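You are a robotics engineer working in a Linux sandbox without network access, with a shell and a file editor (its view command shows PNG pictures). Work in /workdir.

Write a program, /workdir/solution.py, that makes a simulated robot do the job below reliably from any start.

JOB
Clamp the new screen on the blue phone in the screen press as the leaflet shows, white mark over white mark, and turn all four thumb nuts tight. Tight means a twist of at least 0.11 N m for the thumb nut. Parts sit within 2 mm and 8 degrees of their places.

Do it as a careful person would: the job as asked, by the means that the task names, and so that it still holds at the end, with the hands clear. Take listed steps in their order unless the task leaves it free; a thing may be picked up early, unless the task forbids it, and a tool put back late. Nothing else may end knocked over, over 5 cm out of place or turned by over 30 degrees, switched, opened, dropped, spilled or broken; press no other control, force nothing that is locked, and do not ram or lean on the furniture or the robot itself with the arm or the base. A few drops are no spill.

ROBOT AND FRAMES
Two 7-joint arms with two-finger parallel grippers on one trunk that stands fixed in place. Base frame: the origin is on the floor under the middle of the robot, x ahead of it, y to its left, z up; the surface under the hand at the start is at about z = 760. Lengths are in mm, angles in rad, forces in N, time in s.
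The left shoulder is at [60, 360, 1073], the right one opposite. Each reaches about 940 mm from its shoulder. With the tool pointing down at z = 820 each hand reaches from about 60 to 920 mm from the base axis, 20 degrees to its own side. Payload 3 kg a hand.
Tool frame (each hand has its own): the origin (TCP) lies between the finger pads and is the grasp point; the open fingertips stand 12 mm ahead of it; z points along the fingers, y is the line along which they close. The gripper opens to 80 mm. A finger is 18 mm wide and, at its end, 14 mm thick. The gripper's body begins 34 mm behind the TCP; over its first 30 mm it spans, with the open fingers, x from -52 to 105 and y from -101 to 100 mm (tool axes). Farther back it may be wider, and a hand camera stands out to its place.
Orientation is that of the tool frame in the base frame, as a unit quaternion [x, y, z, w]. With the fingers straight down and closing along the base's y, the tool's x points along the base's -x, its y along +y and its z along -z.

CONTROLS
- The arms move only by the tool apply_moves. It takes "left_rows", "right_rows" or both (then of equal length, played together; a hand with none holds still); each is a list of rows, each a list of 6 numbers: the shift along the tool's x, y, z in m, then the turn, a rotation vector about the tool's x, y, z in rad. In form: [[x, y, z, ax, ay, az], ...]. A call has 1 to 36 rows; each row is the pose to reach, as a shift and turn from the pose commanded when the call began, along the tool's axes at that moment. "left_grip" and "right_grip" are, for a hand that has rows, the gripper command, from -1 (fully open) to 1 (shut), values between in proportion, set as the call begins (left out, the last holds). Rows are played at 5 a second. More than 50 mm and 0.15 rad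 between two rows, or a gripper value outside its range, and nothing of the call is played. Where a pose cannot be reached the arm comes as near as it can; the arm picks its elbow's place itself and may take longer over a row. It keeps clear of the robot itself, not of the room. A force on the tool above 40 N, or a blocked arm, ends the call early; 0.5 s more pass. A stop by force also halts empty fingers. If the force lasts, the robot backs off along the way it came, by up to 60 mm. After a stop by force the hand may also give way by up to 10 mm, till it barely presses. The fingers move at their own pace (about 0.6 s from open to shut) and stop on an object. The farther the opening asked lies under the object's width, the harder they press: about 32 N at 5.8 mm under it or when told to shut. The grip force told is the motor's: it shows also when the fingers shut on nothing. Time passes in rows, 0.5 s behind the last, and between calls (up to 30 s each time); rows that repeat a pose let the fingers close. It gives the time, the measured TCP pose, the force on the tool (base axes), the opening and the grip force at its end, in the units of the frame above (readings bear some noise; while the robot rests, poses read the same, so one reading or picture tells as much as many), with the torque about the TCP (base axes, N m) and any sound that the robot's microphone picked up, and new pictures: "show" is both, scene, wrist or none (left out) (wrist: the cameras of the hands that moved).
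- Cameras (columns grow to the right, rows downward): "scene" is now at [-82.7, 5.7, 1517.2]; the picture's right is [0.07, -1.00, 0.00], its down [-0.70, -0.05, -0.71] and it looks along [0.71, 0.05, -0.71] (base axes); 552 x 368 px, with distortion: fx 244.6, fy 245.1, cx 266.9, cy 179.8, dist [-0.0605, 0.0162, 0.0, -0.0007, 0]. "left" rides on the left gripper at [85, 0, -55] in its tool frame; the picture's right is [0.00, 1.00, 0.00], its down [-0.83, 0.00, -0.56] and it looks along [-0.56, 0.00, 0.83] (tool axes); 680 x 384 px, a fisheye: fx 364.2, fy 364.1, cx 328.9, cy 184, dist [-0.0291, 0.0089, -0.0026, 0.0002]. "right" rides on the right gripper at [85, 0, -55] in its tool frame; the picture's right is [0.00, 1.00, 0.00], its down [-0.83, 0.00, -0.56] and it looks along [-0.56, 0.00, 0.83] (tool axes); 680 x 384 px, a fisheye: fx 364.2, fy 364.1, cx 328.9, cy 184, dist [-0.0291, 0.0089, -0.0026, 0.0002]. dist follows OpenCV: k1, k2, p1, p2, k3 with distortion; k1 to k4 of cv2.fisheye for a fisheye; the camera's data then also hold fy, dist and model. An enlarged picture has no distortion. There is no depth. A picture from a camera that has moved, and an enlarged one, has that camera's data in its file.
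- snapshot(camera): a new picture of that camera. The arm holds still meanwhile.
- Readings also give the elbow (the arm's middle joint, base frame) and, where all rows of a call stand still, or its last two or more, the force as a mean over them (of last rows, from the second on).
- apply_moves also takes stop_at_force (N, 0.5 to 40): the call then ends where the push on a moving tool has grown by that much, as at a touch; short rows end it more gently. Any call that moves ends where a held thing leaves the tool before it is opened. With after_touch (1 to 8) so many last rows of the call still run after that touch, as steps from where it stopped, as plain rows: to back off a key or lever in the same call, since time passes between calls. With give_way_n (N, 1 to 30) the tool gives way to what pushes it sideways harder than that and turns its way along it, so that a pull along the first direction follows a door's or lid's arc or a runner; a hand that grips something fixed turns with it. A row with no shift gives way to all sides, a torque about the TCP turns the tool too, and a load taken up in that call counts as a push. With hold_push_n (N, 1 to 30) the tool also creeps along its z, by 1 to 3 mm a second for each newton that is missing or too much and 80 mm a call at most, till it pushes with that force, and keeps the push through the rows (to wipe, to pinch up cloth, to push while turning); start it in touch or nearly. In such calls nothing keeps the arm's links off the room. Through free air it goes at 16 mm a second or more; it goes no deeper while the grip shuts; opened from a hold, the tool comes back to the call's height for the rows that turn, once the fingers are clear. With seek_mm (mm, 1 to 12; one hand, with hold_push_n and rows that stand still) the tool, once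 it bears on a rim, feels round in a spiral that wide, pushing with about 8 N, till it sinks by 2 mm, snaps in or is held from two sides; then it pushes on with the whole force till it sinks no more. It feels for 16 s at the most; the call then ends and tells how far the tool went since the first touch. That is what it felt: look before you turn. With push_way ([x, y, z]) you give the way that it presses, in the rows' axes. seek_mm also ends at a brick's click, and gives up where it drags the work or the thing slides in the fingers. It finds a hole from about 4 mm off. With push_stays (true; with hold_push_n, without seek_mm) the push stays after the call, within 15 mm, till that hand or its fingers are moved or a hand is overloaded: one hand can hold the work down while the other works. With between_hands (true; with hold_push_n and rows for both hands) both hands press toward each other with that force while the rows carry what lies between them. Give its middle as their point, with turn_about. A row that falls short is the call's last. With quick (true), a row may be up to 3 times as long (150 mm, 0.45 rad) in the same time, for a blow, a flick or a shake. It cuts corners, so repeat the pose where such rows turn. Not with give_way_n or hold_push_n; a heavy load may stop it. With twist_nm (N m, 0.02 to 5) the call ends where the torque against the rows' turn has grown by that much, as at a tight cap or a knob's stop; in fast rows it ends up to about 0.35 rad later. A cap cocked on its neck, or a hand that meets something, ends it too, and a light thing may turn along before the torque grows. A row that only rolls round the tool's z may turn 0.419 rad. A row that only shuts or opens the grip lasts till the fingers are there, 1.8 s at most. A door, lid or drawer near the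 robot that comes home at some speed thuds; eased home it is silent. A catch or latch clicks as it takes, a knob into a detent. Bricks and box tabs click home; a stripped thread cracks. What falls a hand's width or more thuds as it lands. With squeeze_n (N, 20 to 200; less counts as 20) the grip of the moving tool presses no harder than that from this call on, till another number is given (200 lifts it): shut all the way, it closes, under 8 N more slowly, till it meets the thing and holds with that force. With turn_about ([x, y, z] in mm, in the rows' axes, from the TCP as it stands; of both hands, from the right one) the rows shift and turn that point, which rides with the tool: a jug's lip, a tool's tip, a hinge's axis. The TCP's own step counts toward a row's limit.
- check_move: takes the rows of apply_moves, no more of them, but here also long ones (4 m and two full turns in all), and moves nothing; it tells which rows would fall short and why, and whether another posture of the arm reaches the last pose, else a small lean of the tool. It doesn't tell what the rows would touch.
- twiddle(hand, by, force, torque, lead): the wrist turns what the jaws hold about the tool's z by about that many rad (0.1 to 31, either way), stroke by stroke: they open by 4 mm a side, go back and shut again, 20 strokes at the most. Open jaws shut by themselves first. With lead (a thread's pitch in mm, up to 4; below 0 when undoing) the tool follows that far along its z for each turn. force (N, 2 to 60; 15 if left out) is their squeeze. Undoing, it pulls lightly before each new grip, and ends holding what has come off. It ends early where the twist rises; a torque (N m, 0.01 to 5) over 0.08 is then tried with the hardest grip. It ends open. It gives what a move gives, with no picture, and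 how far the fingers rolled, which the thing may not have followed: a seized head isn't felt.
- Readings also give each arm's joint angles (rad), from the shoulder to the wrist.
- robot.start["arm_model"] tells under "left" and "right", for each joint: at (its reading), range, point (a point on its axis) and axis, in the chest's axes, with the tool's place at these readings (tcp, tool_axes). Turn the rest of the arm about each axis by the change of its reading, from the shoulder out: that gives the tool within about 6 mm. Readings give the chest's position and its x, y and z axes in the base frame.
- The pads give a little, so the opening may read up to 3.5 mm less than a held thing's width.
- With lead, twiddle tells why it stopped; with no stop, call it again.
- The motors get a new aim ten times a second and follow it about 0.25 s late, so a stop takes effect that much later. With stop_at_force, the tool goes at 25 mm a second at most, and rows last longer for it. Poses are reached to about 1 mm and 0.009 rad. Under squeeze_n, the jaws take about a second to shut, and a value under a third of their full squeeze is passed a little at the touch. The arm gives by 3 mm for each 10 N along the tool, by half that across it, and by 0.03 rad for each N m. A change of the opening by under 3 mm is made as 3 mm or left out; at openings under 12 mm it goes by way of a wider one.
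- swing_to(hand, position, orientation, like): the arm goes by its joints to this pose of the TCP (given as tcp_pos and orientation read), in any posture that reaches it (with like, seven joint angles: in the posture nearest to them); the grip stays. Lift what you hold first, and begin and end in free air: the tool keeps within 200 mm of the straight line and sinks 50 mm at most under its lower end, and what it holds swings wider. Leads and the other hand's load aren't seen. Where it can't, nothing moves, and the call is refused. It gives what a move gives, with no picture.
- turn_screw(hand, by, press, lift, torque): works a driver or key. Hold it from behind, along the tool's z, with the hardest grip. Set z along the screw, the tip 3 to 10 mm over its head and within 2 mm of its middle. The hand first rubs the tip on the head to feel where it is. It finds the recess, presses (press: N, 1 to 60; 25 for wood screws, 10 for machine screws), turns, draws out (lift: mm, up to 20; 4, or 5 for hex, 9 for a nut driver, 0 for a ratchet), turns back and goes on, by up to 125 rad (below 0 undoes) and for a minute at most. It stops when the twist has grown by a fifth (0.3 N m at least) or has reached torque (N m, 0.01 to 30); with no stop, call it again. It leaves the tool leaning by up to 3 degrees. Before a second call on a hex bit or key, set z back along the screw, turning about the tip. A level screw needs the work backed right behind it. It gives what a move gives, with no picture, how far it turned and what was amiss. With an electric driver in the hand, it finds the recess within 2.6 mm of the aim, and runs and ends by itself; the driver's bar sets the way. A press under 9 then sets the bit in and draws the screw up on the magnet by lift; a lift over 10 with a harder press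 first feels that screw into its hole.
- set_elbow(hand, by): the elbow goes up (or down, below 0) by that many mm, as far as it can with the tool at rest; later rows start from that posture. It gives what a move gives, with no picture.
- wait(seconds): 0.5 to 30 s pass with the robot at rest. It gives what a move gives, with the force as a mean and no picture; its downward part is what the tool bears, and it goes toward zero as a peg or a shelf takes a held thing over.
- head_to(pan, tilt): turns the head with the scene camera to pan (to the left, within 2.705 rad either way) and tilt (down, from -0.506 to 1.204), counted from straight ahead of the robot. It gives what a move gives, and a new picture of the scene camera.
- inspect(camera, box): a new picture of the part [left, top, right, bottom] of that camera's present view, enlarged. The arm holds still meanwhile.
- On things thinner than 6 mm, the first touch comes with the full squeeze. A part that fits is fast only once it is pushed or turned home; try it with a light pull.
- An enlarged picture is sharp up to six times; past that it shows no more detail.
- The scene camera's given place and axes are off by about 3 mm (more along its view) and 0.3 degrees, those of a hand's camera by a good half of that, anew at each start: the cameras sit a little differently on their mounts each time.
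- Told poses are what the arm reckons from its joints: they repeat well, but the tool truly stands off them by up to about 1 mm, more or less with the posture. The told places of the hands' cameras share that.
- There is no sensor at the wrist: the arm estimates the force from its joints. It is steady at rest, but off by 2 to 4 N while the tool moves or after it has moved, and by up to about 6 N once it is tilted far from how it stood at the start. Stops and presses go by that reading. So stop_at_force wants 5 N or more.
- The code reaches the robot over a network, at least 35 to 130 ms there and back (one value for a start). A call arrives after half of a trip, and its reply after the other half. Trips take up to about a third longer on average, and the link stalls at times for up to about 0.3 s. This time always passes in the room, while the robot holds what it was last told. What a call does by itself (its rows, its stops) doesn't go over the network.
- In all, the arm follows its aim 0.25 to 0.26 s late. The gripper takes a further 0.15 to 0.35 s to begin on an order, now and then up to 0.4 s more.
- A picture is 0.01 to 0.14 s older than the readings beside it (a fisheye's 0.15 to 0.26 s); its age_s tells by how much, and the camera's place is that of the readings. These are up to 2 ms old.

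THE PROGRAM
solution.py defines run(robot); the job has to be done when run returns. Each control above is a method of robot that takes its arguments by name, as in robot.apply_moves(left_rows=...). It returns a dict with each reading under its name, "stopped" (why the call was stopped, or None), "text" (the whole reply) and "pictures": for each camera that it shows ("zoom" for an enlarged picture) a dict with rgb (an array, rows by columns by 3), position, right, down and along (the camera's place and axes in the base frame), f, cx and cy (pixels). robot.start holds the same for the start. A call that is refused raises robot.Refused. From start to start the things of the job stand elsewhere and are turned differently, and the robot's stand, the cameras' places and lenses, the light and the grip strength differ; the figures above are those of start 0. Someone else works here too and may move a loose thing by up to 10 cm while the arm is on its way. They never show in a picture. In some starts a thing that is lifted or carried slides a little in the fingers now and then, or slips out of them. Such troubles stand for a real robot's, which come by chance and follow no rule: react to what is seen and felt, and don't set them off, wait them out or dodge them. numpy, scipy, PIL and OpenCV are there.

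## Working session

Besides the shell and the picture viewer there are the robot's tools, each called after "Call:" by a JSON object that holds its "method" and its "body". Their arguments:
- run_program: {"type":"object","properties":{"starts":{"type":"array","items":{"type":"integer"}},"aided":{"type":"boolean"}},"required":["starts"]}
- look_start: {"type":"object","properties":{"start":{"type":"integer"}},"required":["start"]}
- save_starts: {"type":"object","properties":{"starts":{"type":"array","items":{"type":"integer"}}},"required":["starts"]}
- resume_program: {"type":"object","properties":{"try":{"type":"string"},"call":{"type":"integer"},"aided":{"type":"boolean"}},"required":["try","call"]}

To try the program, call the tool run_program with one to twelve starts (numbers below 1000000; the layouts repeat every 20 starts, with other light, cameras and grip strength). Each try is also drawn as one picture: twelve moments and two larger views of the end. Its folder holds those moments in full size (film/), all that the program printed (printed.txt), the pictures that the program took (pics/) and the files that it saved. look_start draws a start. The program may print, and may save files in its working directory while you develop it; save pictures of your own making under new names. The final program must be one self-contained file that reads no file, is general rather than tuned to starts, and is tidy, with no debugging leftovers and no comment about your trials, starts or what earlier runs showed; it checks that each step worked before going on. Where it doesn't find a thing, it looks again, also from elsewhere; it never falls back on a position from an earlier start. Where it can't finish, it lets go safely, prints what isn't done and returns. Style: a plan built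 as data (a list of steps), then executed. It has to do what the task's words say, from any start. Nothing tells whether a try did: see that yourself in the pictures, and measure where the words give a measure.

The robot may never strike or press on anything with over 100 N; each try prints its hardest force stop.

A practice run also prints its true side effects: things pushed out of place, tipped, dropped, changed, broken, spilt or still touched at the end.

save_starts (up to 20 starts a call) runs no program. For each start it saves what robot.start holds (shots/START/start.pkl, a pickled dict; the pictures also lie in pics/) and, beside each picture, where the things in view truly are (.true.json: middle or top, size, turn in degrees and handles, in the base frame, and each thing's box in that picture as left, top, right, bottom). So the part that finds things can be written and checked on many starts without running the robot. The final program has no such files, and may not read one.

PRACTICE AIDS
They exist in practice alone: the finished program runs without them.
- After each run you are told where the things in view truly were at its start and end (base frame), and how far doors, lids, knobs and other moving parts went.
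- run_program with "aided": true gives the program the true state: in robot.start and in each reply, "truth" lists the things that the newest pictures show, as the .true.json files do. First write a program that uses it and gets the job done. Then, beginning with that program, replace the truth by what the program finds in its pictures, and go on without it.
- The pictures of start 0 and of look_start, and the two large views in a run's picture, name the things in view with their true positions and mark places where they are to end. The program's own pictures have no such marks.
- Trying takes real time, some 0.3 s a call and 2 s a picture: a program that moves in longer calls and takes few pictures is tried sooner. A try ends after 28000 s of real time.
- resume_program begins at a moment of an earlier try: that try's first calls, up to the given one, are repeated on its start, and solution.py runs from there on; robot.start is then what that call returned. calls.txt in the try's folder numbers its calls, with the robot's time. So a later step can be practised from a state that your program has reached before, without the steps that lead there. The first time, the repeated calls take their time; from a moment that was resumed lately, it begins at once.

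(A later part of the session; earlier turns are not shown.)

Call:
{"method": "run_program", "body": {"starts": [68,69,72,74,75,76,77,78,80,81,84,85]}}

```text
start 68: the program ran to its end; ended at 1661 s after 928 calls; force stops 0; side effects: none; picture: runs/043_start68/film.png
truly, at the start (base frame, mm): bed pad middle [641.0, 285.0, 775.0], turned -90.0 degrees; screenless phone middle [555.0, 285.0, 771.0], turned -90.0 degrees; new screen middle [469.0, 285.0, 775.0], turned -90.0 degrees; cushion pad middle [641.0, -105.0, 775.0], turned -90.0 degrees; press plate middle [555.0, -105.0, 770.0], turned -90.0 degrees; clamp bar middle [570.0, 430.0, 769.0], turned -82.0 degrees; clamp bar middle [651.0, -243.0, 771.0], turned 164.0 degrees; thick washer middle [457.0, -13.0, 769.0], turned 131.0 degrees; thick washer middle [445.0, -88.0, 769.0], turned -22.0 degrees; thick washer middle [487.0, -114.0, 769.0], turned -41.0 degrees; thick washer middle [478.0, -233.0, 769.0], turned -132.0 degrees; thumb nut middle [675.0, 398.0, 773.0], turned -5.0 degrees; thumb nut middle [432.0, 141.0, 773.0], turned 35.0 degrees; thumb nut middle [510.0, 63.0, 773.0], turned -90.0 degrees; thumb nut middle [407.0, 56.0, 767.0], turned -141.0 degrees; leaflet middle [795.0, 130.0, 893.0], turned -90.0 degrees
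truly, at the end (base frame, mm): bed pad middle [616.0, 91.0, 784.0], turned -91.0 degrees; screenless phone middle [616.0, 91.0, 790.0], turned -91.0 degrees; new screen middle [617.0, 92.0, 795.0], turned -91.0 degrees; cushion pad middle [617.0, 91.0, 800.0], turned -91.0 degrees; press plate middle [617.0, 90.0, 806.0], turned -91.0 degrees; clamp bar middle [616.0, 50.0, 815.0], turned -90.0 degrees; clamp bar middle [616.0, 131.0, 815.0], turned 90.0 degrees; thick washer middle [662.0, 131.0, 823.0], turned 122.0 degrees; thick washer middle [573.0, 51.0, 823.0], turned -4.0 degrees; thick washer middle [573.0, 131.0, 823.0], turned -42.0 degrees; thick washer middle [659.0, 50.0, 823.0], turned -91.0 degrees; thumb nut middle [574.0, 131.0, 833.0], turned -7.0 degrees; thumb nut middle [660.0, 130.0, 833.0], turned 91.0 degrees; thumb nut middle [659.0, 50.0, 833.0], turned -91.0 degrees; thumb nut middle [573.0, 51.0, 833.0], turned -151.0 degrees; picture frame strut middle [625.0, -576.0, 798.0], turned to 0.0 degrees (shut -88.0, open 0.0)
truly, parts that move: picture frame strut turns from -88 (shut) to 0 (open) degrees: 0 at the start, 0 to 0 on the way, 0 at the end
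Setback: the left arm was stopped: stopped in row 2 (left hand): the held thing left the tool; the commanded pose is now the measured one.
The screen is clamped and all four nuts are tight.

start 69: the program ran to its end; ended at 609 s after 418 calls; force stops 0; side effects: none; picture: runs/043_start69/film.png
truly, at the start (base frame, mm): bed pad middle [541.0, 235.0, 775.0], turned -90.0 degrees; screenless phone middle [455.0, 235.0, 771.0], turned -90.0 degrees; new screen middle [369.0, 235.0, 775.0], turned -90.0 degrees; cushion pad middle [541.0, -155.0, 775.0], turned -90.0 degrees; press plate middle [337.0, -148.0, 770.0], turned -106.0 degrees; clamp bar middle [545.0, 375.0, 770.0], turned -40.0 degrees; clamp bar middle [481.0, -295.0, 770.0], turned 164.0 degrees; thick washer middle [316.0, 303.0, 767.0], turned -101.0 degrees; thick washer middle [322.0, 103.0, 769.0], turned -90.0 degrees; thick washer middle [330.0, 57.0, 769.0], turned -114.0 degrees; thick washer middle [471.0, -123.0, 769.0], turned -46.0 degrees; thumb nut middle [426.0, -6.0, 773.0], turned -69.0 degrees; thumb nut middle [404.0, 80.0, 773.0], turned -100.0 degrees; thumb nut middle [455.0, -189.0, 773.0], turned 29.0 degrees; thumb nut middle [308.0, 211.0, 768.0], turned 88.0 degrees; leaflet middle [695.0, 80.0, 893.0], turned -90.0 degrees
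truly, at the end (base frame, mm): bed pad middle [517.0, 40.0, 784.0], turned -90.0 degrees; screenless phone middle [517.0, 41.0, 792.0], turned -90.0 degrees; new screen middle [517.0, 41.0, 797.0], turned -90.0 degrees; cushion pad middle [517.0, 40.0, 801.0], turned -90.0 degrees; press plate middle [517.0, 40.0, 808.0], turned -90.0 degrees; clamp bar middle [518.0, 0.0, 817.0], turned -90.0 degrees; clamp bar middle [518.0, 80.0, 817.0], turned 90.0 degrees; thick washer middle [315.0, 303.0, 767.0], turned -106.0 degrees; thick washer middle [475.0, 0.0, 825.0], turned -98.0 degrees; thick washer middle [559.0, 80.0, 825.0], turned -111.0 degrees; thick washer middle [560.0, 0.0, 825.0], turned -47.0 degrees; thumb nut middle [426.0, -6.0, 773.0], turned -69.0 degrees; thumb nut middle [404.0, 80.0, 773.0], turned -100.0 degrees; thumb nut middle [455.0, -189.0, 773.0], turned 29.0 degrees; thumb nut middle [309.0, 211.0, 768.0], turned 88.0 degrees; picture frame strut middle [525.0, -626.0, 798.0], turned to 0.0 degrees (shut -88.0, open 0.0)
truly, parts that move: picture frame strut turns from -88 (shut) to 0 (open) degrees: 0 at the start, 0 to 0 on the way, 0 at the end
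Setback: the left arm was stopped: stopped in row 2 (left hand): the held thing left the tool; the commanded pose is now the measured one.
Setback: the left arm was stopped: stopped in row 2 (left hand): the held thing left the tool; the commanded pose is now the measured one.
Setback: the fingers find no room at the washer.
Setback: the fingers find no room at the washer.
Setback: the fingers find no room at the washer.
Setback: the fingers find no room at the washer.
Setback: the fingers find no room at the washer.
Setback: the fingers find no room at the washer.
Not done: lay the near left washer, and the 33 steps after it.

start 72: the program ran to its end; ended at 2703 s after 1834 calls; force stops 0; side effects: none; picture: runs/043_start72/film.png
truly, at the start (base frame, mm): bed pad middle [641.0, 235.0, 775.0], turned -90.0 degrees; screenless phone middle [555.0, 235.0, 771.0], turned -90.0 degrees; new screen middle [469.0, 235.0, 775.0], turned -90.0 degrees; cushion pad middle [641.0, -155.0, 775.0], turned -90.0 degrees; press plate middle [482.0, -150.0, 770.0], turned -158.0 degrees; clamp bar middle [575.0, 342.0, 771.0], turned -90.0 degrees; clamp bar middle [659.0, -267.0, 771.0], turned 99.0 degrees; thick washer middle [434.0, 92.0, 769.0], turned 149.0 degrees; thick washer middle [453.0, 17.0, 769.0], turned -111.0 degrees; thick washer middle [559.0, -275.0, 769.0], turned -170.0 degrees; thick washer middle [482.0, -278.0, 769.0], turned -102.0 degrees; thumb nut middle [410.0, 236.0, 768.0], turned 74.0 degrees; thumb nut middle [510.0, 67.0, 773.0], turned -90.0 degrees; thumb nut middle [460.0, 136.0, 773.0], turned -84.0 degrees; thumb nut middle [412.0, -50.0, 770.0], turned 47.0 degrees; screen press middle [617.0, 40.0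, 801.0], turned -90.0 degrees
truly, at the end (base frame, mm): bed pad middle [616.0, 46.0, 784.0], turned -91.0 degrees; screenless phone middle [616.0, 46.0, 790.0], turned -91.0 degrees; new screen middle [615.0, 46.0, 795.0], turned -92.0 degrees; cushion pad middle [616.0, 45.0, 799.0], turned -91.0 degrees; press plate middle [616.0, 45.0, 806.0], turned -92.0 degrees; clamp bar middle [617.0, 86.0, 815.0], turned -92.0 degrees; clamp bar middle [614.0, 6.0, 815.0], turned 88.0 degrees; thick washer middle [661.0, 85.0, 823.0], turned 24.0 degrees; thick washer middle [573.0, 7.0, 823.0], turned -112.0 degrees; thick washer middle [574.0, 87.0, 823.0], turned -173.0 degrees; thick washer middle [658.0, 5.0, 823.0], turned -112.0 degrees; thumb nut middle [572.0, 6.0, 833.0], turned 83.0 degrees; thumb nut middle [574.0, 86.0, 833.0], turned -25.0 degrees; thumb nut middle [658.0, 5.0, 833.0], turned -82.0 degrees; thumb nut middle [660.0, 85.0, 833.0], turned 156.0 degrees; picture frame strut middle [625.0, -626.0, 798.0], turned to 0.0 degrees (shut -88.0, open 0.0)
truly, parts that move: picture frame strut turns from -88 (shut) to 0 (open) degrees: 0 at the start, 0 to 0 on the way, 0 at the end
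Setback: the right arm was stopped: stopped in row 2 (right hand): the held thing left the tool; the commanded pose is now the measured one.
Setback: the right arm was stopped: stopped in row 2 (right hand): the held thing left the tool; the commanded pose is now the measured one.
Setback: a thumb nut does not stay tight.
Not done: confirm that the nuts are tight, and the 0 steps after it.

start 74: the program ran to its end; ended at 2079 s after 1157 calls; force stops 3, the hardest at 40 N; side effects: none; picture: runs/043_start74/film.png
truly, at the start (base frame, mm): bed pad middle [691.0, 185.0, 775.0], turned -90.0 degrees; screenless phone middle [605.0, 185.0, 771.0], turned -90.0 degrees; new screen middle [519.0, 185.0, 775.0], turned -90.0 degrees; cushion pad middle [691.0, -205.0, 775.0], turned -90.0 degrees; press plate middle [605.0, -205.0, 770.0], turned -90.0 degrees; clamp bar middle [620.0, 331.0, 769.0], turned 100.0 degrees; clamp bar middle [660.0, -318.0, 771.0], turned -110.0 degrees; thick washer middle [464.0, -157.0, 766.0], turned 28.0 degrees; thick washer middle [513.0, -229.0, 769.0], turned 51.0 degrees; thick washer middle [526.0, -320.0, 769.0], turned -24.0 degrees; thick washer middle [517.0, -157.0, 769.0], turned -178.0 degrees; thumb nut middle [560.0, 71.0, 773.0], turned -90.0 degrees; thumb nut middle [517.0, 6.0, 773.0], turned -149.0 degrees; thumb nut middle [463.0, 70.0, 770.0], turned -157.0 degrees; thumb nut middle [570.0, -14.0, 773.0], turned 150.0 degrees; leaflet middle [845.0, 30.0, 893.0], turned -90.0 degrees
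truly, at the end (base frame, mm): bed pad middle [666.0, -10.0, 784.0], turned -91.0 degrees; screenless phone middle [666.0, -9.0, 790.0], turned -91.0 degrees; new screen middle [666.0, -10.0, 795.0], turned -91.0 degrees; cushion pad middle [667.0, -10.0, 799.0], turned -91.0 degrees; press plate middle [667.0, -10.0, 806.0], turned -91.0 degrees; clamp bar middle [667.0, 30.0, 815.0], turned 89.0 degrees; clamp bar middle [667.0, -51.0, 814.0], turned -91.0 degrees; thick washer middle [710.0, 29.0, 823.0], turned 21.0 degrees; thick washer middle [709.0, -51.0, 822.0], turned -28.0 degrees; thick washer middle [623.0, -50.0, 823.0], turned -60.0 degrees; thick washer middle [623.0, 31.0, 823.0], turned 110.0 degrees; thumb nut middle [623.0, -49.0, 833.0], turned -126.0 degrees; thumb nut middle [709.0, -50.0, 832.0], turned -9.0 degrees; thumb nut middle [710.0, 30.0, 833.0], turned 81.0 degrees; thumb nut middle [624.0, 31.0, 833.0], turned 158.0 degrees
truly, parts that move: picture frame strut turns from -88 (shut) to 0 (open) degrees: 0 at the start, 0 to 0 on the way, 0 at the end
Setback: the blue phone is not where it was.
The screen is clamped and all four nuts are tight.

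start 75: the program ran to its end; ended at 249 s after 124 calls; force stops 0; side effects: none; picture: runs/043_start75/film.png
truly, at the start (base frame, mm): bed pad middle [641.0, 335.0, 775.0], turned -90.0 degrees; screenless phone middle [555.0, 335.0, 771.0], turned -90.0 degrees; new screen middle [469.0, 335.0, 775.0], turned -90.0 degrees; cushion pad middle [641.0, -55.0, 775.0], turned -90.0 degrees; press plate middle [555.0, -55.0, 770.0], turned -90.0 degrees; clamp bar middle [626.0, 472.0, 771.0], turned -147.0 degrees; clamp bar middle [530.0, -167.0, 771.0], turned 93.0 degrees; thick washer middle [417.0, 190.0, 767.0], turned -52.0 degrees; thick washer middle [496.0, 439.0, 769.0], turned -100.0 degrees; thick washer middle [513.0, 48.0, 769.0], turned 61.0 degrees; thick washer middle [452.0, -28.0, 769.0], turned -153.0 degrees; thumb nut middle [434.0, 58.0, 773.0], turned -84.0 degrees; thumb nut middle [497.0, 207.0, 773.0], turned -54.0 degrees; thumb nut middle [449.0, 115.0, 773.0], turned -130.0 degrees; thumb nut middle [447.0, -119.0, 773.0], turned -29.0 degrees; job board middle [555.0, 140.0, 766.0], turned -90.0 degrees
truly, at the end (base frame, mm): bed pad middle [616.0, 140.0, 784.0], turned -90.0 degrees; screenless phone middle [555.0, 335.0, 771.0], turned -90.0 degrees; new screen middle [469.0, 335.0, 775.0], turned -90.0 degrees; cushion pad middle [641.0, -55.0, 775.0], turned -90.0 degrees; press plate middle [555.0, -55.0, 770.0], turned -90.0 degrees; clamp bar middle [626.0, 472.0, 771.0], turned -147.0 degrees; clamp bar middle [530.0, -167.0, 771.0], turned 93.0 degrees; thick washer middle [417.0, 190.0, 767.0], turned -52.0 degrees; thick washer middle [496.0, 439.0, 769.0], turned -100.0 degrees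; thick washer middle [513.0, 48.0, 769.0], turned 61.0 degrees; thick washer middle [452.0, -28.0, 769.0], turned -153.0 degrees; thumb nut middle [434.0, 58.0, 773.0], turned -84.0 degrees; thumb nut middle [497.0, 207.0, 773.0], turned -54.0 degrees; thumb nut middle [449.0, 115.0, 773.0], turned -130.0 degrees; thumb nut middle [447.0, -119.0, 773.0], turned -29.0 degrees; picture frame strut middle [625.0, -526.0, 798.0], turned to 0.0 degrees (shut -88.0, open 0.0)
truly, parts that move: picture frame strut turns from -88 (shut) to 0 (open) degrees: 0 at the start, 0 to 0 on the way, 0 at the end
Setback: the blue phone is not where it was.
Setback: the blue phone is not where it was.
Setback: the blue phone is not where it was.
Setback: the blue phone is not where it was.
Setback: the left arm was stopped: the pose is out of reach.
Not done: lay the phone, and the 42 steps after it.

start 76: the program ran to its end; ended at 2253 s after 1514 calls; force stops 0; side effects: none; picture: runs/043_start76/film.png
truly, at the start (base frame, mm): bed pad middle [691.0, 285.0, 775.0], turned -90.0 degrees; screenless phone middle [605.0, 285.0, 771.0], turned -90.0 degrees; new screen middle [519.0, 285.0, 775.0], turned -90.0 degrees; cushion pad middle [691.0, -105.0, 775.0], turned -90.0 degrees; press plate middle [605.0, -105.0, 770.0], turned -90.0 degrees; clamp bar middle [691.0, 414.0, 771.0], turned 73.0 degrees; clamp bar middle [526.0, -217.0, 771.0], turned 170.0 degrees; thick washer middle [576.0, 70.0, 769.0], turned 11.0 degrees; thick washer middle [467.0, 17.0, 768.0], turned 2.0 degrees; thick washer middle [542.0, 164.0, 769.0], turned 162.0 degrees; thick washer middle [723.0, -251.0, 763.0], turned -79.0 degrees; thumb nut middle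 [522.0, -99.0, 773.0], turned -125.0 degrees; thumb nut middle [462.0, 125.0, 768.0], turned -15.0 degrees; thumb nut middle [520.0, -32.0, 773.0], turned -86.0 degrees; thumb nut middle [560.0, 9.0, 773.0], turned -90.0 degrees; screen press middle [667.0, 90.0, 801.0], turned -90.0 degrees
truly, at the end (base frame, mm): bed pad middle [669.0, 94.0, 784.0], turned -89.0 degrees; screenless phone middle [669.0, 95.0, 790.0], turned -89.0 degrees; new screen middle [669.0, 95.0, 795.0], turned -90.0 degrees; cushion pad middle [669.0, 95.0, 799.0], turned -89.0 degrees; press plate middle [669.0, 94.0, 806.0], turned -89.0 degrees; clamp bar middle [668.0, 134.0, 815.0], turned 91.0 degrees; clamp bar middle [670.0, 53.0, 815.0], turned 91.0 degrees; thick washer middle [712.0, 55.0, 823.0], turned 9.0 degrees; thick washer middle [627.0, 53.0, 823.0], turned 3.0 degrees; thick washer middle [713.0, 135.0, 823.0], turned 163.0 degrees; thick washer middle [625.0, 133.0, 823.0], turned -77.0 degrees; thumb nut middle [625.0, 133.0, 833.0], turned -126.0 degrees; thumb nut middle [711.0, 135.0, 833.0], turned -38.0 degrees; thumb nut middle [627.0, 53.0, 833.0], turned -80.0 degrees; thumb nut middle [713.0, 55.0, 833.0], turned -82.0 degrees; picture frame strut middle [675.0, -576.0, 798.0], turned to 0.0 degrees (shut -88.0, open 0.0)
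truly, parts that move: picture frame strut turns from -88 (shut) to 0 (open) degrees: 0 at the start, 0 to 0 on the way, 0 at the end
Setback: the blue phone is not where it was.
The screen is clamped and all four nuts are tight.

start 77: the program ran to its end; ended at 2826 s after 1934 calls; force stops 0; side effects: none; picture: runs/043_start77/film.png
truly, at the start (base frame, mm): bed pad middle [641.0, 185.0, 775.0], turned -90.0 degrees; screenless phone middle [555.0, 185.0, 771.0], turned -90.0 degrees; new screen middle [469.0, 185.0, 775.0], turned -90.0 degrees; cushion pad middle [641.0, -205.0, 775.0], turned -90.0 degrees; press plate middle [555.0, -205.0, 770.0], turned -90.0 degrees; clamp bar middle [661.0, 293.0, 771.0], turned -103.0 degrees; clamp bar middle [443.0, -161.0, 771.0], turned 55.0 degrees; thick washer middle [549.0, 301.0, 769.0], turned 143.0 degrees; thick washer middle [471.0, -270.0, 769.0], turned -18.0 degrees; thick washer middle [532.0, 82.0, 769.0], turned -59.0 degrees; thick washer middle [433.0, -238.0, 769.0], turned 81.0 degrees; thumb nut middle [411.0, 139.0, 768.0], turned 47.0 degrees; thumb nut middle [463.0, -89.0, 773.0], turned -122.0 degrees; thumb nut middle [578.0, -327.0, 773.0], turned 34.0 degrees; thumb nut middle [408.0, -38.0, 768.0], turned -164.0 degrees; leaflet middle [795.0, 30.0, 893.0], turned -90.0 degrees
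truly, at the end (base frame, mm): bed pad middle [616.0, -9.0, 784.0], turned -92.0 degrees; screenless phone middle [615.0, -9.0, 790.0], turned -92.0 degrees; new screen middle [615.0, -9.0, 795.0], turned -92.0 degrees; cushion pad middle [615.0, -10.0, 799.0], turned -91.0 degrees; press plate middle [615.0, -9.0, 806.0], turned -92.0 degrees; clamp bar middle [617.0, 30.0, 815.0], turned -91.0 degrees; clamp bar middle [613.0, -50.0, 815.0], turned 88.0 degrees; thick washer middle [660.0, 30.0, 823.0], turned -22.0 degrees; thick washer middle [573.0, 31.0, 823.0], turned 119.0 degrees; thick washer middle [571.0, -49.0, 823.0], turned -67.0 degrees; thick washer middle [657.0, -51.0, 823.0], turned 98.0 degrees; thumb nut middle [573.0, 32.0, 833.0], turned 57.0 degrees; thumb nut middle [571.0, -48.0, 833.0], turned -115.0 degrees; thumb nut middle [657.0, -51.0, 833.0], turned 59.0 degrees; thumb nut middle [659.0, 29.0, 833.0], turned -158.0 degrees; picture frame strut middle [625.0, -676.0, 798.0], turned to 0.0 degrees (shut -88.0, open 0.0)
truly, parts that move: picture frame strut turns from -88 (shut) to 0 (open) degrees: 0 at the start, 0 to 0 on the way, 0 at the end
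Setback: the blue phone is not where it was.
Setback: the right arm was stopped: stopped in row 8 (right hand): the held thing left the tool; the commanded pose is now the measured one.
The screen is clamped and all four nuts are tight.

start 78: the program ran to its end; ended at 1708 s after 1058 calls; force stops 0; side effects: none; picture: runs/043_start78/film.png
truly, at the start (base frame, mm): bed pad middle [641.0, 285.0, 775.0], turned -90.0 degrees; screenless phone middle [555.0, 285.0, 771.0], turned -90.0 degrees; new screen middle [469.0, 285.0, 775.0], turned -90.0 degrees; cushion pad middle [641.0, -105.0, 775.0], turned -90.0 degrees; press plate middle [555.0, -105.0, 770.0], turned -90.0 degrees; clamp bar middle [488.0, 424.0, 771.0], turned 0.0 degrees; clamp bar middle [588.0, -239.0, 771.0], turned -137.0 degrees; thick washer middle [527.0, 185.0, 769.0], turned 173.0 degrees; thick washer middle [427.0, 158.0, 769.0], turned -58.0 degrees; thick washer middle [528.0, 76.0, 769.0], turned -96.0 degrees; thick washer middle [701.0, -207.0, 763.0], turned 127.0 degrees; thumb nut middle [408.0, -98.0, 768.0], turned -146.0 degrees; thumb nut middle [481.0, -168.0, 773.0], turned -151.0 degrees; thumb nut middle [473.0, -100.0, 773.0], turned 66.0 degrees; thumb nut middle [484.0, -9.0, 773.0], turned -155.0 degrees; leaflet middle [795.0, 130.0, 893.0], turned -90.0 degrees
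truly, at the end (base frame, mm): bed pad middle [616.0, 90.0, 784.0], turned -91.0 degrees; screenless phone middle [616.0, 91.0, 790.0], turned -91.0 degrees; new screen middle [616.0, 91.0, 795.0], turned -91.0 degrees; cushion pad middle [616.0, 91.0, 799.0], turned -90.0 degrees; press plate middle [615.0, 90.0, 806.0], turned -91.0 degrees; clamp bar middle [615.0, 50.0, 815.0], turned 89.0 degrees; clamp bar middle [617.0, 131.0, 815.0], turned -91.0 degrees; thick washer middle [571.0, 51.0, 823.0], turned 169.0 degrees; thick washer middle [660.0, 131.0, 823.0], turned 177.0 degrees; thick washer middle [657.0, 51.0, 823.0], turned -130.0 degrees; thick washer middle [573.0, 131.0, 822.0], turned 126.0 degrees; thumb nut middle [572.0, 51.0, 833.0], turned -159.0 degrees; thumb nut middle [573.0, 131.0, 832.0], turned 40.0 degrees; thumb nut middle [658.0, 50.0, 833.0], turned 50.0 degrees; thumb nut middle [659.0, 130.0, 833.0], turned -160.0 degrees; picture frame strut middle [625.0, -576.0, 798.0], turned to 0.0 degrees (shut -88.0, open 0.0)
truly, parts that move: picture frame strut turns from -88 (shut) to 0 (open) degrees: 0 at the start, 0 to 0 on the way, 0 at the end
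The screen is clamped and all four nuts are tight.

start 80: the program ran to its end; ended at 2227 s after 1544 calls; force stops 0; side effects: none; picture: runs/043_start80/film.png
truly, at the start (base frame, mm): bed pad middle [741.0, 235.0, 775.0], turned -90.0 degrees; screenless phone middle [655.0, 235.0, 771.0], turned -90.0 degrees; new screen middle [569.0, 235.0, 775.0], turned -90.0 degrees; cushion pad middle [741.0, -155.0, 775.0], turned -90.0 degrees; press plate middle [655.0, -155.0, 770.0], turned -90.0 degrees; clamp bar middle [687.0, 375.0, 770.0], turned -84.0 degrees; clamp bar middle [714.0, -294.0, 771.0], turned -39.0 degrees; thick washer middle [529.0, -115.0, 769.0], turned -17.0 degrees; thick washer middle [606.0, -9.0, 769.0], turned 14.0 degrees; thick washer middle [581.0, -103.0, 769.0], turned 162.0 degrees; thick washer middle [524.0, 123.0, 769.0], turned -81.0 degrees; thumb nut middle [510.0, 232.0, 768.0], turned 8.0 degrees; thumb nut middle [510.0, 306.0, 768.0], turned -180.0 degrees; thumb nut middle [589.0, -165.0, 773.0], turned 59.0 degrees; thumb nut middle [533.0, -62.0, 773.0], turned 36.0 degrees; job board middle [655.0, 40.0, 766.0], turned -90.0 degrees
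truly, at the end (base frame, mm): bed pad middle [716.0, 42.0, 784.0], turned -91.0 degrees; screenless phone middle [715.0, 42.0, 790.0], turned -91.0 degrees; new screen middle [714.0, 42.0, 795.0], turned -91.0 degrees; cushion pad middle [715.0, 42.0, 799.0], turned -92.0 degrees; press plate middle [715.0, 42.0, 806.0], turned -92.0 degrees; clamp bar middle [717.0, 83.0, 815.0], turned -92.0 degrees; clamp bar middle [714.0, 2.0, 815.0], turned -92.0 degrees; thick washer middle [756.0, 1.0, 823.0], turned -112.0 degrees; thick washer middle [671.0, 3.0, 823.0], turned 17.0 degrees; thick washer middle [674.0, 84.0, 823.0], turned 167.0 degrees; thick washer middle [760.0, 81.0, 823.0], turned -88.0 degrees; thumb nut middle [671.0, 3.0, 833.0], turned 8.0 degrees; thumb nut middle [759.0, 81.0, 833.0], turned 178.0 degrees; thumb nut middle [673.0, 83.0, 833.0], turned 101.0 degrees; thumb nut middle [757.0, 1.0, 833.0], turned 37.0 degrees
truly, parts that move: picture frame strut turns from -88 (shut) to 0 (open) degrees: 0 at the start, 0 to 0 on the way, 0 at the end
Setback: the fingers missed the washer.
The screen is clamped and all four nuts are tight.

start 81: the program ran to its end; ended at 1721 s after 996 calls; force stops 0; side effects: none; picture: runs/043_start81/film.png
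truly, at the start (base frame, mm): bed pad middle [641.0, 285.0, 775.0], turned -90.0 degrees; screenless phone middle [555.0, 285.0, 771.0], turned -90.0 degrees; new screen middle [469.0, 285.0, 775.0], turned -90.0 degrees; cushion pad middle [641.0, -105.0, 775.0], turned -90.0 degrees; press plate middle [485.0, -89.0, 770.0], turned 23.0 degrees; clamp bar middle [466.0, 409.0, 771.0], turned -129.0 degrees; clamp bar middle [486.0, -252.0, 769.0], turned 116.0 degrees; thick washer middle [429.0, 180.0, 769.0], turned -164.0 degrees; thick washer middle [437.0, 139.0, 769.0], turned 10.0 degrees; thick washer middle [536.0, 133.0, 769.0], turned 163.0 degrees; thick washer middle [532.0, 93.0, 769.0], turned -59.0 degrees; thumb nut middle [500.0, 4.0, 773.0], turned 137.0 degrees; thumb nut middle [485.0, 171.0, 773.0], turned 35.0 degrees; thumb nut middle [471.0, 54.0, 773.0], turned 144.0 degrees; thumb nut middle [409.0, 2.0, 768.0], turned -107.0 degrees; job board middle [555.0, 90.0, 766.0], turned -90.0 degrees
truly, at the end (base frame, mm): bed pad middle [617.0, 90.0, 784.0], turned -91.0 degrees; screenless phone middle [617.0, 91.0, 790.0], turned -91.0 degrees; new screen middle [616.0, 91.0, 795.0], turned -90.0 degrees; cushion pad middle [617.0, 90.0, 799.0], turned -91.0 degrees; press plate middle [617.0, 90.0, 806.0], turned 89.0 degrees; clamp bar middle [617.0, 130.0, 815.0], turned -91.0 degrees; clamp bar middle [617.0, 50.0, 815.0], turned 90.0 degrees; thick washer middle [659.0, 130.0, 823.0], turned -161.0 degrees; thick washer middle [573.0, 51.0, 823.0], turned 14.0 degrees; thick washer middle [659.0, 50.0, 823.0], turned -27.0 degrees; thick washer middle [574.0, 131.0, 823.0], turned -68.0 degrees; thumb nut middle [659.0,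 50.0, 833.0], turned 150.0 degrees; thumb nut middle [574.0, 131.0, 833.0], turned 30.0 degrees; thumb nut middle [573.0, 51.0, 833.0], turned 149.0 degrees; thumb nut middle [660.0, 130.0, 833.0], turned -120.0 degrees; picture frame strut middle [625.0, -576.0, 798.0], turned to 0.0 degrees (shut -88.0, open 0.0)
truly, parts that move: picture frame strut turns from -88 (shut) to 0 (open) degrees: 0 at the start, 0 to 0 on the way, 0 at the end
Setback: the left arm was stopped: stopped in row 2 (left hand): the held thing left the tool; the commanded pose is now the measured one.
Setback: the fingers missed the washer.
Setback: the left arm was stopped: stopped in row 2 (left hand): the held thing left the tool; the commanded pose is now the measured one.
Setback: the thumb nut is not where it was.
The screen is clamped and all four nuts are tight.

start 84: the program ran to its end; ended at 1682 s after 952 calls; force stops 0; side effects: none; picture: runs/043_start84/film.png
truly, at the start (base frame, mm): bed pad middle [691.0, 285.0, 775.0], turned -90.0 degrees; screenless phone middle [605.0, 285.0, 771.0], turned -90.0 degrees; new screen middle [519.0, 285.0, 775.0], turned -90.0 degrees; cushion pad middle [691.0, -105.0, 775.0], turned -90.0 degrees; press plate middle [605.0, -105.0, 770.0], turned -90.0 degrees; clamp bar middle [602.0, 424.0, 771.0], turned 50.0 degrees; clamp bar middle [685.0, -226.0, 771.0], turned 78.0 degrees; thick washer middle [476.0, 163.0, 769.0], turned -170.0 degrees; thick washer middle [564.0, 142.0, 769.0], turned -58.0 degrees; thick washer middle [570.0, 99.0, 769.0], turned 81.0 degrees; thick washer middle [483.0, -28.0, 769.0], turned 6.0 degrees; thumb nut middle [462.0, 19.0, 769.0], turned 25.0 degrees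; thumb nut middle [506.0, -106.0, 773.0], turned 37.0 degrees; thumb nut middle [514.0, 139.0, 773.0], turned -169.0 degrees; thumb nut middle [519.0, 59.0, 773.0], turned 40.0 degrees; screen press middle [667.0, 90.0, 801.0], turned -90.0 degrees
truly, at the end (base frame, mm): bed pad middle [666.0, 90.0, 784.0], turned -90.0 degrees; screenless phone middle [666.0, 91.0, 790.0], turned -91.0 degrees; new screen middle [667.0, 91.0, 795.0], turned -92.0 degrees; cushion pad middle [667.0, 91.0, 799.0], turned -90.0 degrees; press plate middle [667.0, 90.0, 806.0], turned -90.0 degrees; clamp bar middle [667.0, 130.0, 815.0], turned 90.0 degrees; clamp bar middle [666.0, 50.0, 815.0], turned 90.0 degrees; thick washer middle [710.0, 130.0, 823.0], turned -169.0 degrees; thick washer middle [622.0, 51.0, 823.0], turned -61.0 degrees; thick washer middle [709.0, 50.0, 823.0], turned -110.0 degrees; thick washer middle [624.0, 131.0, 823.0], turned 5.0 degrees; thumb nut middle [623.0, 51.0, 833.0], turned 24.0 degrees; thumb nut middle [624.0, 131.0, 833.0], turned 29.0 degrees; thumb nut middle [710.0, 130.0, 833.0], turned 175.0 degrees; thumb nut middle [709.0, 51.0, 833.0], turned 30.0 degrees; picture frame strut middle [675.0, -576.0, 798.0], turned to 0.0 degrees (shut -88.0, open 0.0)
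truly, parts that move: picture frame strut turns from -88 (shut) to 0 (open) degrees: 0 at the start, 0 to 0 on the way, 0 at the end
The screen is clamped and all four nuts are tight.

start 85: the program ran to its end; ended at 1637 s after 906 calls; force stops 0; side effects: none; picture: runs/043_start85/film.png
truly, at the start (base frame, mm): bed pad middle [641.0, 285.0, 775.0], turned -90.0 degrees; screenless phone middle [555.0, 285.0, 771.0], turned -90.0 degrees; new screen middle [469.0, 285.0, 775.0], turned -90.0 degrees; cushion pad middle [641.0, -105.0, 775.0], turned -90.0 degrees; press plate middle [555.0, -105.0, 770.0], turned -90.0 degrees; clamp bar middle [527.0, 413.0, 771.0], turned -45.0 degrees; clamp bar middle [560.0, -232.0, 771.0], turned 51.0 degrees; thick washer middle [417.0, 373.0, 767.0], turned 22.0 degrees; thick washer middle [428.0, 81.0, 769.0], turned 149.0 degrees; thick washer middle [407.0, 176.0, 763.0], turned -162.0 degrees; thick washer middle [481.0, -76.0, 769.0], turned -28.0 degrees; thumb nut middle [666.0, 417.0, 773.0], turned -156.0 degrees; thumb nut middle [412.0, -111.0, 769.0], turned 93.0 degrees; thumb nut middle [412.0, 263.0, 768.0], turned 154.0 degrees; thumb nut middle [452.0, -188.0, 773.0], turned -69.0 degrees; leaflet middle [795.0, 130.0, 893.0], turned -90.0 degrees
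truly, at the end (base frame, mm): bed pad middle [617.0, 88.0, 784.0], turned -91.0 degrees; screenless phone middle [618.0, 89.0, 790.0], turned -91.0 degrees; new screen middle [618.0, 89.0, 795.0], turned -91.0 degrees; cushion pad middle [618.0, 89.0, 800.0], turned -91.0 degrees; press plate middle [618.0, 88.0, 806.0], turned -91.0 degrees; clamp bar middle [617.0, 48.0, 815.0], turned -91.0 degrees; clamp bar middle [619.0, 129.0, 815.0], turned 90.0 degrees; thick washer middle [575.0, 49.0, 823.0], turned 103.0 degrees; thick washer middle [661.0, 48.0, 823.0], turned 88.0 degrees; thick washer middle [661.0, 128.0, 823.0], turned -161.0 degrees; thick washer middle [576.0, 129.0, 823.0], turned -34.0 degrees; thumb nut middle [660.0, 48.0, 833.0], turned -144.0 degrees; thumb nut middle [574.0, 49.0, 833.0], turned 89.0 degrees; thumb nut middle [661.0, 128.0, 833.0], turned 141.0 degrees; thumb nut middle [575.0, 129.0, 833.0], turned -52.0 degrees; picture frame strut middle [625.0, -576.0, 798.0], turned to 0.0 degrees (shut -88.0, open 0.0)
truly, parts that move: picture frame strut turns from -88 (shut) to 0 (open) degrees: 0 at the start, 0 to 0 on the way, 0 at the end
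The screen is clamped and all four nuts are tight.
```

```bash
cd /workdir; sed -n '/== 3 /,$p' runs/043_start75/log.txt | grep -v "^scan.* 0\.[0-5].* False" | cut -c1-190; echo; for s in 74 76 77; do echo "-- $s"; sed -n '/== 4 /,/== 5 /p' runs/043_start$s/log.txt | grep -v "^scan.* 0\.[0-5].* False" | cut -c1-170; done
```

```text
== 3 lay the bed pad call 29 clock 53.0 
look1 red bed pad left 0.91 [641.1  335.1  773.19] h -90.1 t 0.1 #1
look2 0.94 [640.85 335.62 773.69] h -90.1 t 0.4 #2
grasp [639.86 335.64 785.34  -1.57  -0.    -0.08] 68.6 hold [ 0.   -1.08 11.65  0.    0.09 -0.  ] room 3.8 
gripped 58.0 [-0.1 -1.9 -0.4] 
  load 0.98 [ 0.35  0.12 -0.04] [-0.5  0.1  0. ] | 0.98 [ 0.35  0.12 -0.04] [-0.5  0.1  0. ] #3
  press 0.92 [616.82 140.59 765.8 ] h -0.2 t 0.2 #4
  hover [-0.33  0.78 -0.19] [-1.1   0.91 -7.55] 
  down 0.0 [-0.46 -0.34  0.4 ] [-0.6 -0.1 -1. ] 
check 0.93 [-0.3   0.72  0.32] [   0.1   -0.2 -179.9] 0.46 #5
        
== 4 lay the phone call 55 clock 88.9 
look1 blue phone left 0.32 [548.88 -51.25 776.19] h -90.0 t 6.9 #6
look1 blue phone left 0.32 [560.61 -54.07 775.96] h 89.7 t 7.7 #7
Setback: the blue phone is not where it was.
survey 0.88 0.87 ['n pad', 'phone', 'plate', 'creen', 'p bar', 'p bar', 'b nut', 'b nut', 'b nut', 'b nut', 'asher', 'asher', 'asher', 'asher'] 
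look1 blue phone left 0.3 [549.9  -49.24 774.28] h -90.2 t 13.2 #9
look1 blue phone left 0.35 [557.27 -49.1  771.16] h -90.1 t 5.9 #10
Setback: the blue phone is not where it was.
survey 0.89 0.88 ['n pad', 'phone', 'plate', 'creen', 'p bar', 'p bar', 'b nut', 'b nut', 'b nut', 'b nut', 'asher', 'asher', 'asher', 'asher'] 
look1 blue phone left 0.32 [549.36 -48.27 775.65] h -89.3 t 11.8 #14
look1 blue phone left 0.38 [558.11 -48.72 777.2 ] h -90.0 t 5.3 #15
Setback: the blue phone is not where it was.
survey 0.89 0.88 ['n pad', 'phone', 'plate', 'creen', 'p bar', 'p bar', 'b nut', 'b nut', 'b nut', 'b nut', 'asher', 'asher', 'asher', 'asher'] 
look1 blue phone left 0.31 [548.69 -53.75 777.01] h 90.7 t 6.4 #18
look1 blue phone left 0.33 [559.8  -49.17 774.24] h -90.3 t 11.8 #19
Setback: the blue phone is not where it was.
Setback: the left arm was stopped: the pose is out of reach.
Not done: lay the phone, and the 42 steps after it.

-- 74
== 4 lay the phone call 54 clock 87.8 
look1 blue phone left 0.84 [605.12 185.39 767.  ] h 90.0 t 0.2 #6
look2 0.46 [605.08 185.41 767.11] h 90.0 t 0.1 #7
Setback: the blue phone is not where it was.
scan blue phone 0.9 [590.06 211.52 766.12] h 90.1 t 0.7 True #8
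scan blue phone 0.65 [681.46 168.87 821.57] h 81.7 t 44.2 False #9
scan blue phone 0.64 [690.36 106.81 815.42] h -40.9 t 45.7 False #10
look1 blue phone left 0.83 [589.57 211.3  766.69] h 90.1 t 0.5 #14
dragged [16.  0.] [2.49 0.01] [0.2 1.5 1. ] 
look1 blue phone left 0.83 [590.46 211.27 766.42] h 90.1 t 0.5 #15
dragged [16.  0.] [0.31 0.14] [-1.3  2.5  4.6] 
look1 blue phone left 0.83 [590.51 211.36 766.52] h 90.1 t 0.5 #16
dragged [16.  0.] [3.24 0.05] [0.4 1.2 0.6] 
look1 blue phone left 0.82 [591.56 211.13 766.58] h 90.1 t 0.5 #17
dragged [16.  0.] [1.3  0.28] [-0.5  1.8  0.5] 
look1 blue phone left 0.83 [591.44 210.89 766.6 ] h 90.1 t 0.5 #18
dragged [16.  0.] [16.  0.] [-3.4  0.5  3. ] 
look1 blue phone right 0.86 [597.29 210.65 766.59] h 89.5 t 0.1 #19
look2 0.89 [597.05 210.53 766.86] h 89.6 t 0.3 #20
grasp [597.11 210.55 780.06   1.56  -0.     0.  ] 63.8 hold [ 0.   0.  13.2  0.   0.   0. ] room 2.6 
gripped 58.8 [0.1 0.2 2. ] 
  load 0.86 [-0.06  0.08 -0.33] [-0.3 -0.   0. ] | 0.85 [-0.04  0.08 -0.34] [-0.3 -0.   0. ] #21
  press 0.91 [666.83 -10.1  765.92] h 0.1 t 0.1 #22
  hover [-0.2  -1.3   0.33] [ 0.78 -1.03  3.43] 
  down 0.0 [-0.5   0.47  0.71] [-0.2 -0.3  3.1] 
  press 0.89 [666.6  -10.   765.81] h 0.1 t 0.0 #23
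check 0.99 [0.41 0.39 0.55] [-0.1  0.   0.1] 0.61 #24
        
== 5 lay the screen, mark over mark call 153 clock 286.0 
-- 76
== 4 lay the phone call 54 clock 88.0 
look1 blue phone left 0.85 [605.45 285.21 767.1 ] h 90.0 t 0.5 #6
look2 0.54 [605.81 284.91 766.24] h 89.9 t 1.6 #7
Setback: the blue phone is not where it was.
scan blue phone 0.9 [606.02 331.08 767.36] h 90.3 t 0.7 True #8
scan blue phone 0.64 [698.16 215.2  809.48] h -28.9 t 46.1 False #9
look1 blue phone left 0.86 [605.94 331.   767.11] h 90.4 t 0.5 #11
look2 0.85 [605.9  331.19 766.95] h 90.4 t 0.3 #12
grasp [605.82 331.2  780.15  -1.56  -0.    -0.01] 68.8 hold [-0.   -0.   13.2  -3.14  0.   -0.  ] room 6.9 
gripped 58.7 [-1.9 -0.7  2. ] 
  load 0.89 [ 0.07 -0.41 -0.08] [0.1 0.1 0. ] | 0.89 [ 0.07 -0.41 -0.09] [0.1 0.1 0. ] #13
  press 0.91 [667.81  90.62 765.86] h -0.1 t 0.2 #14
  hover [-0.53 -0.38 -0.21] [ 0.08  5.8  -3.43] 
  down 0.0 [-0.02 -0.61  1.41] [-1.7  1.   3.2] 
  press 0.77 [667.92  90.4  765.94] h -0.1 t 0.1 #15
check 0.93 [-0.38 -0.41  1.25] [-0.1  0.   0. ] 1.34 #16
        
== 5 lay the screen, mark over mark call 92 clock 161.3 
-- 77
== 4 lay the phone call 54 clock 85.1 
look1 blue phone left 0.91 [554.95 185.43 766.89] h 90.3 t 0.1 #6
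look2 0.5 [554.98 185.4  766.82] h 90.3 t 0.1 #7
Setback: the blue phone is not where it was.
scan blue phone 0.9 [588.02 209.29 766.45] h 91.5 t 0.5 True #8
look1 blue phone left 0.91 [587.24 209.15 766.81] h 91.5 t 0.1 #11
look2 0.9 [587.55 208.93 766.44] h 91.5 t 0.7 #12
grasp [587.58 201.98 779.67  -1.54  -0.    -0.01] 68.8 hold [-7.    0.   13.2  -3.14  0.   -0.  ] room 12.0 
gripped 58.7 [-0.7 -0.6  1.6] 
  load 0.92 [0.33 0.16 0.2 ] [ 0.6 -0.1  0. ] | 0.92 [0.34 0.16 0.2 ] [ 0.6 -0.1  0. ] #13
  press 0.95 [616.87  -9.44 765.99] h 0.3 t 0.2 #14
  hover [-0.02 -0.65 -0.4 ] [  0.3    1.14 -10.74] 
  down 0.0 [-0.15 -0.19  0.98] [-0.5  1.3  2.6] 
  press 0.84 [616.91  -9.75 765.8 ] h 0.3 t 0.1 #15
check 0.95 [-0.25  0.28  0.77] [-0.   0.1 -0.1] 0.85 #16
        
== 5 lay the screen, mark over mark call 92 clock 160.1 
```

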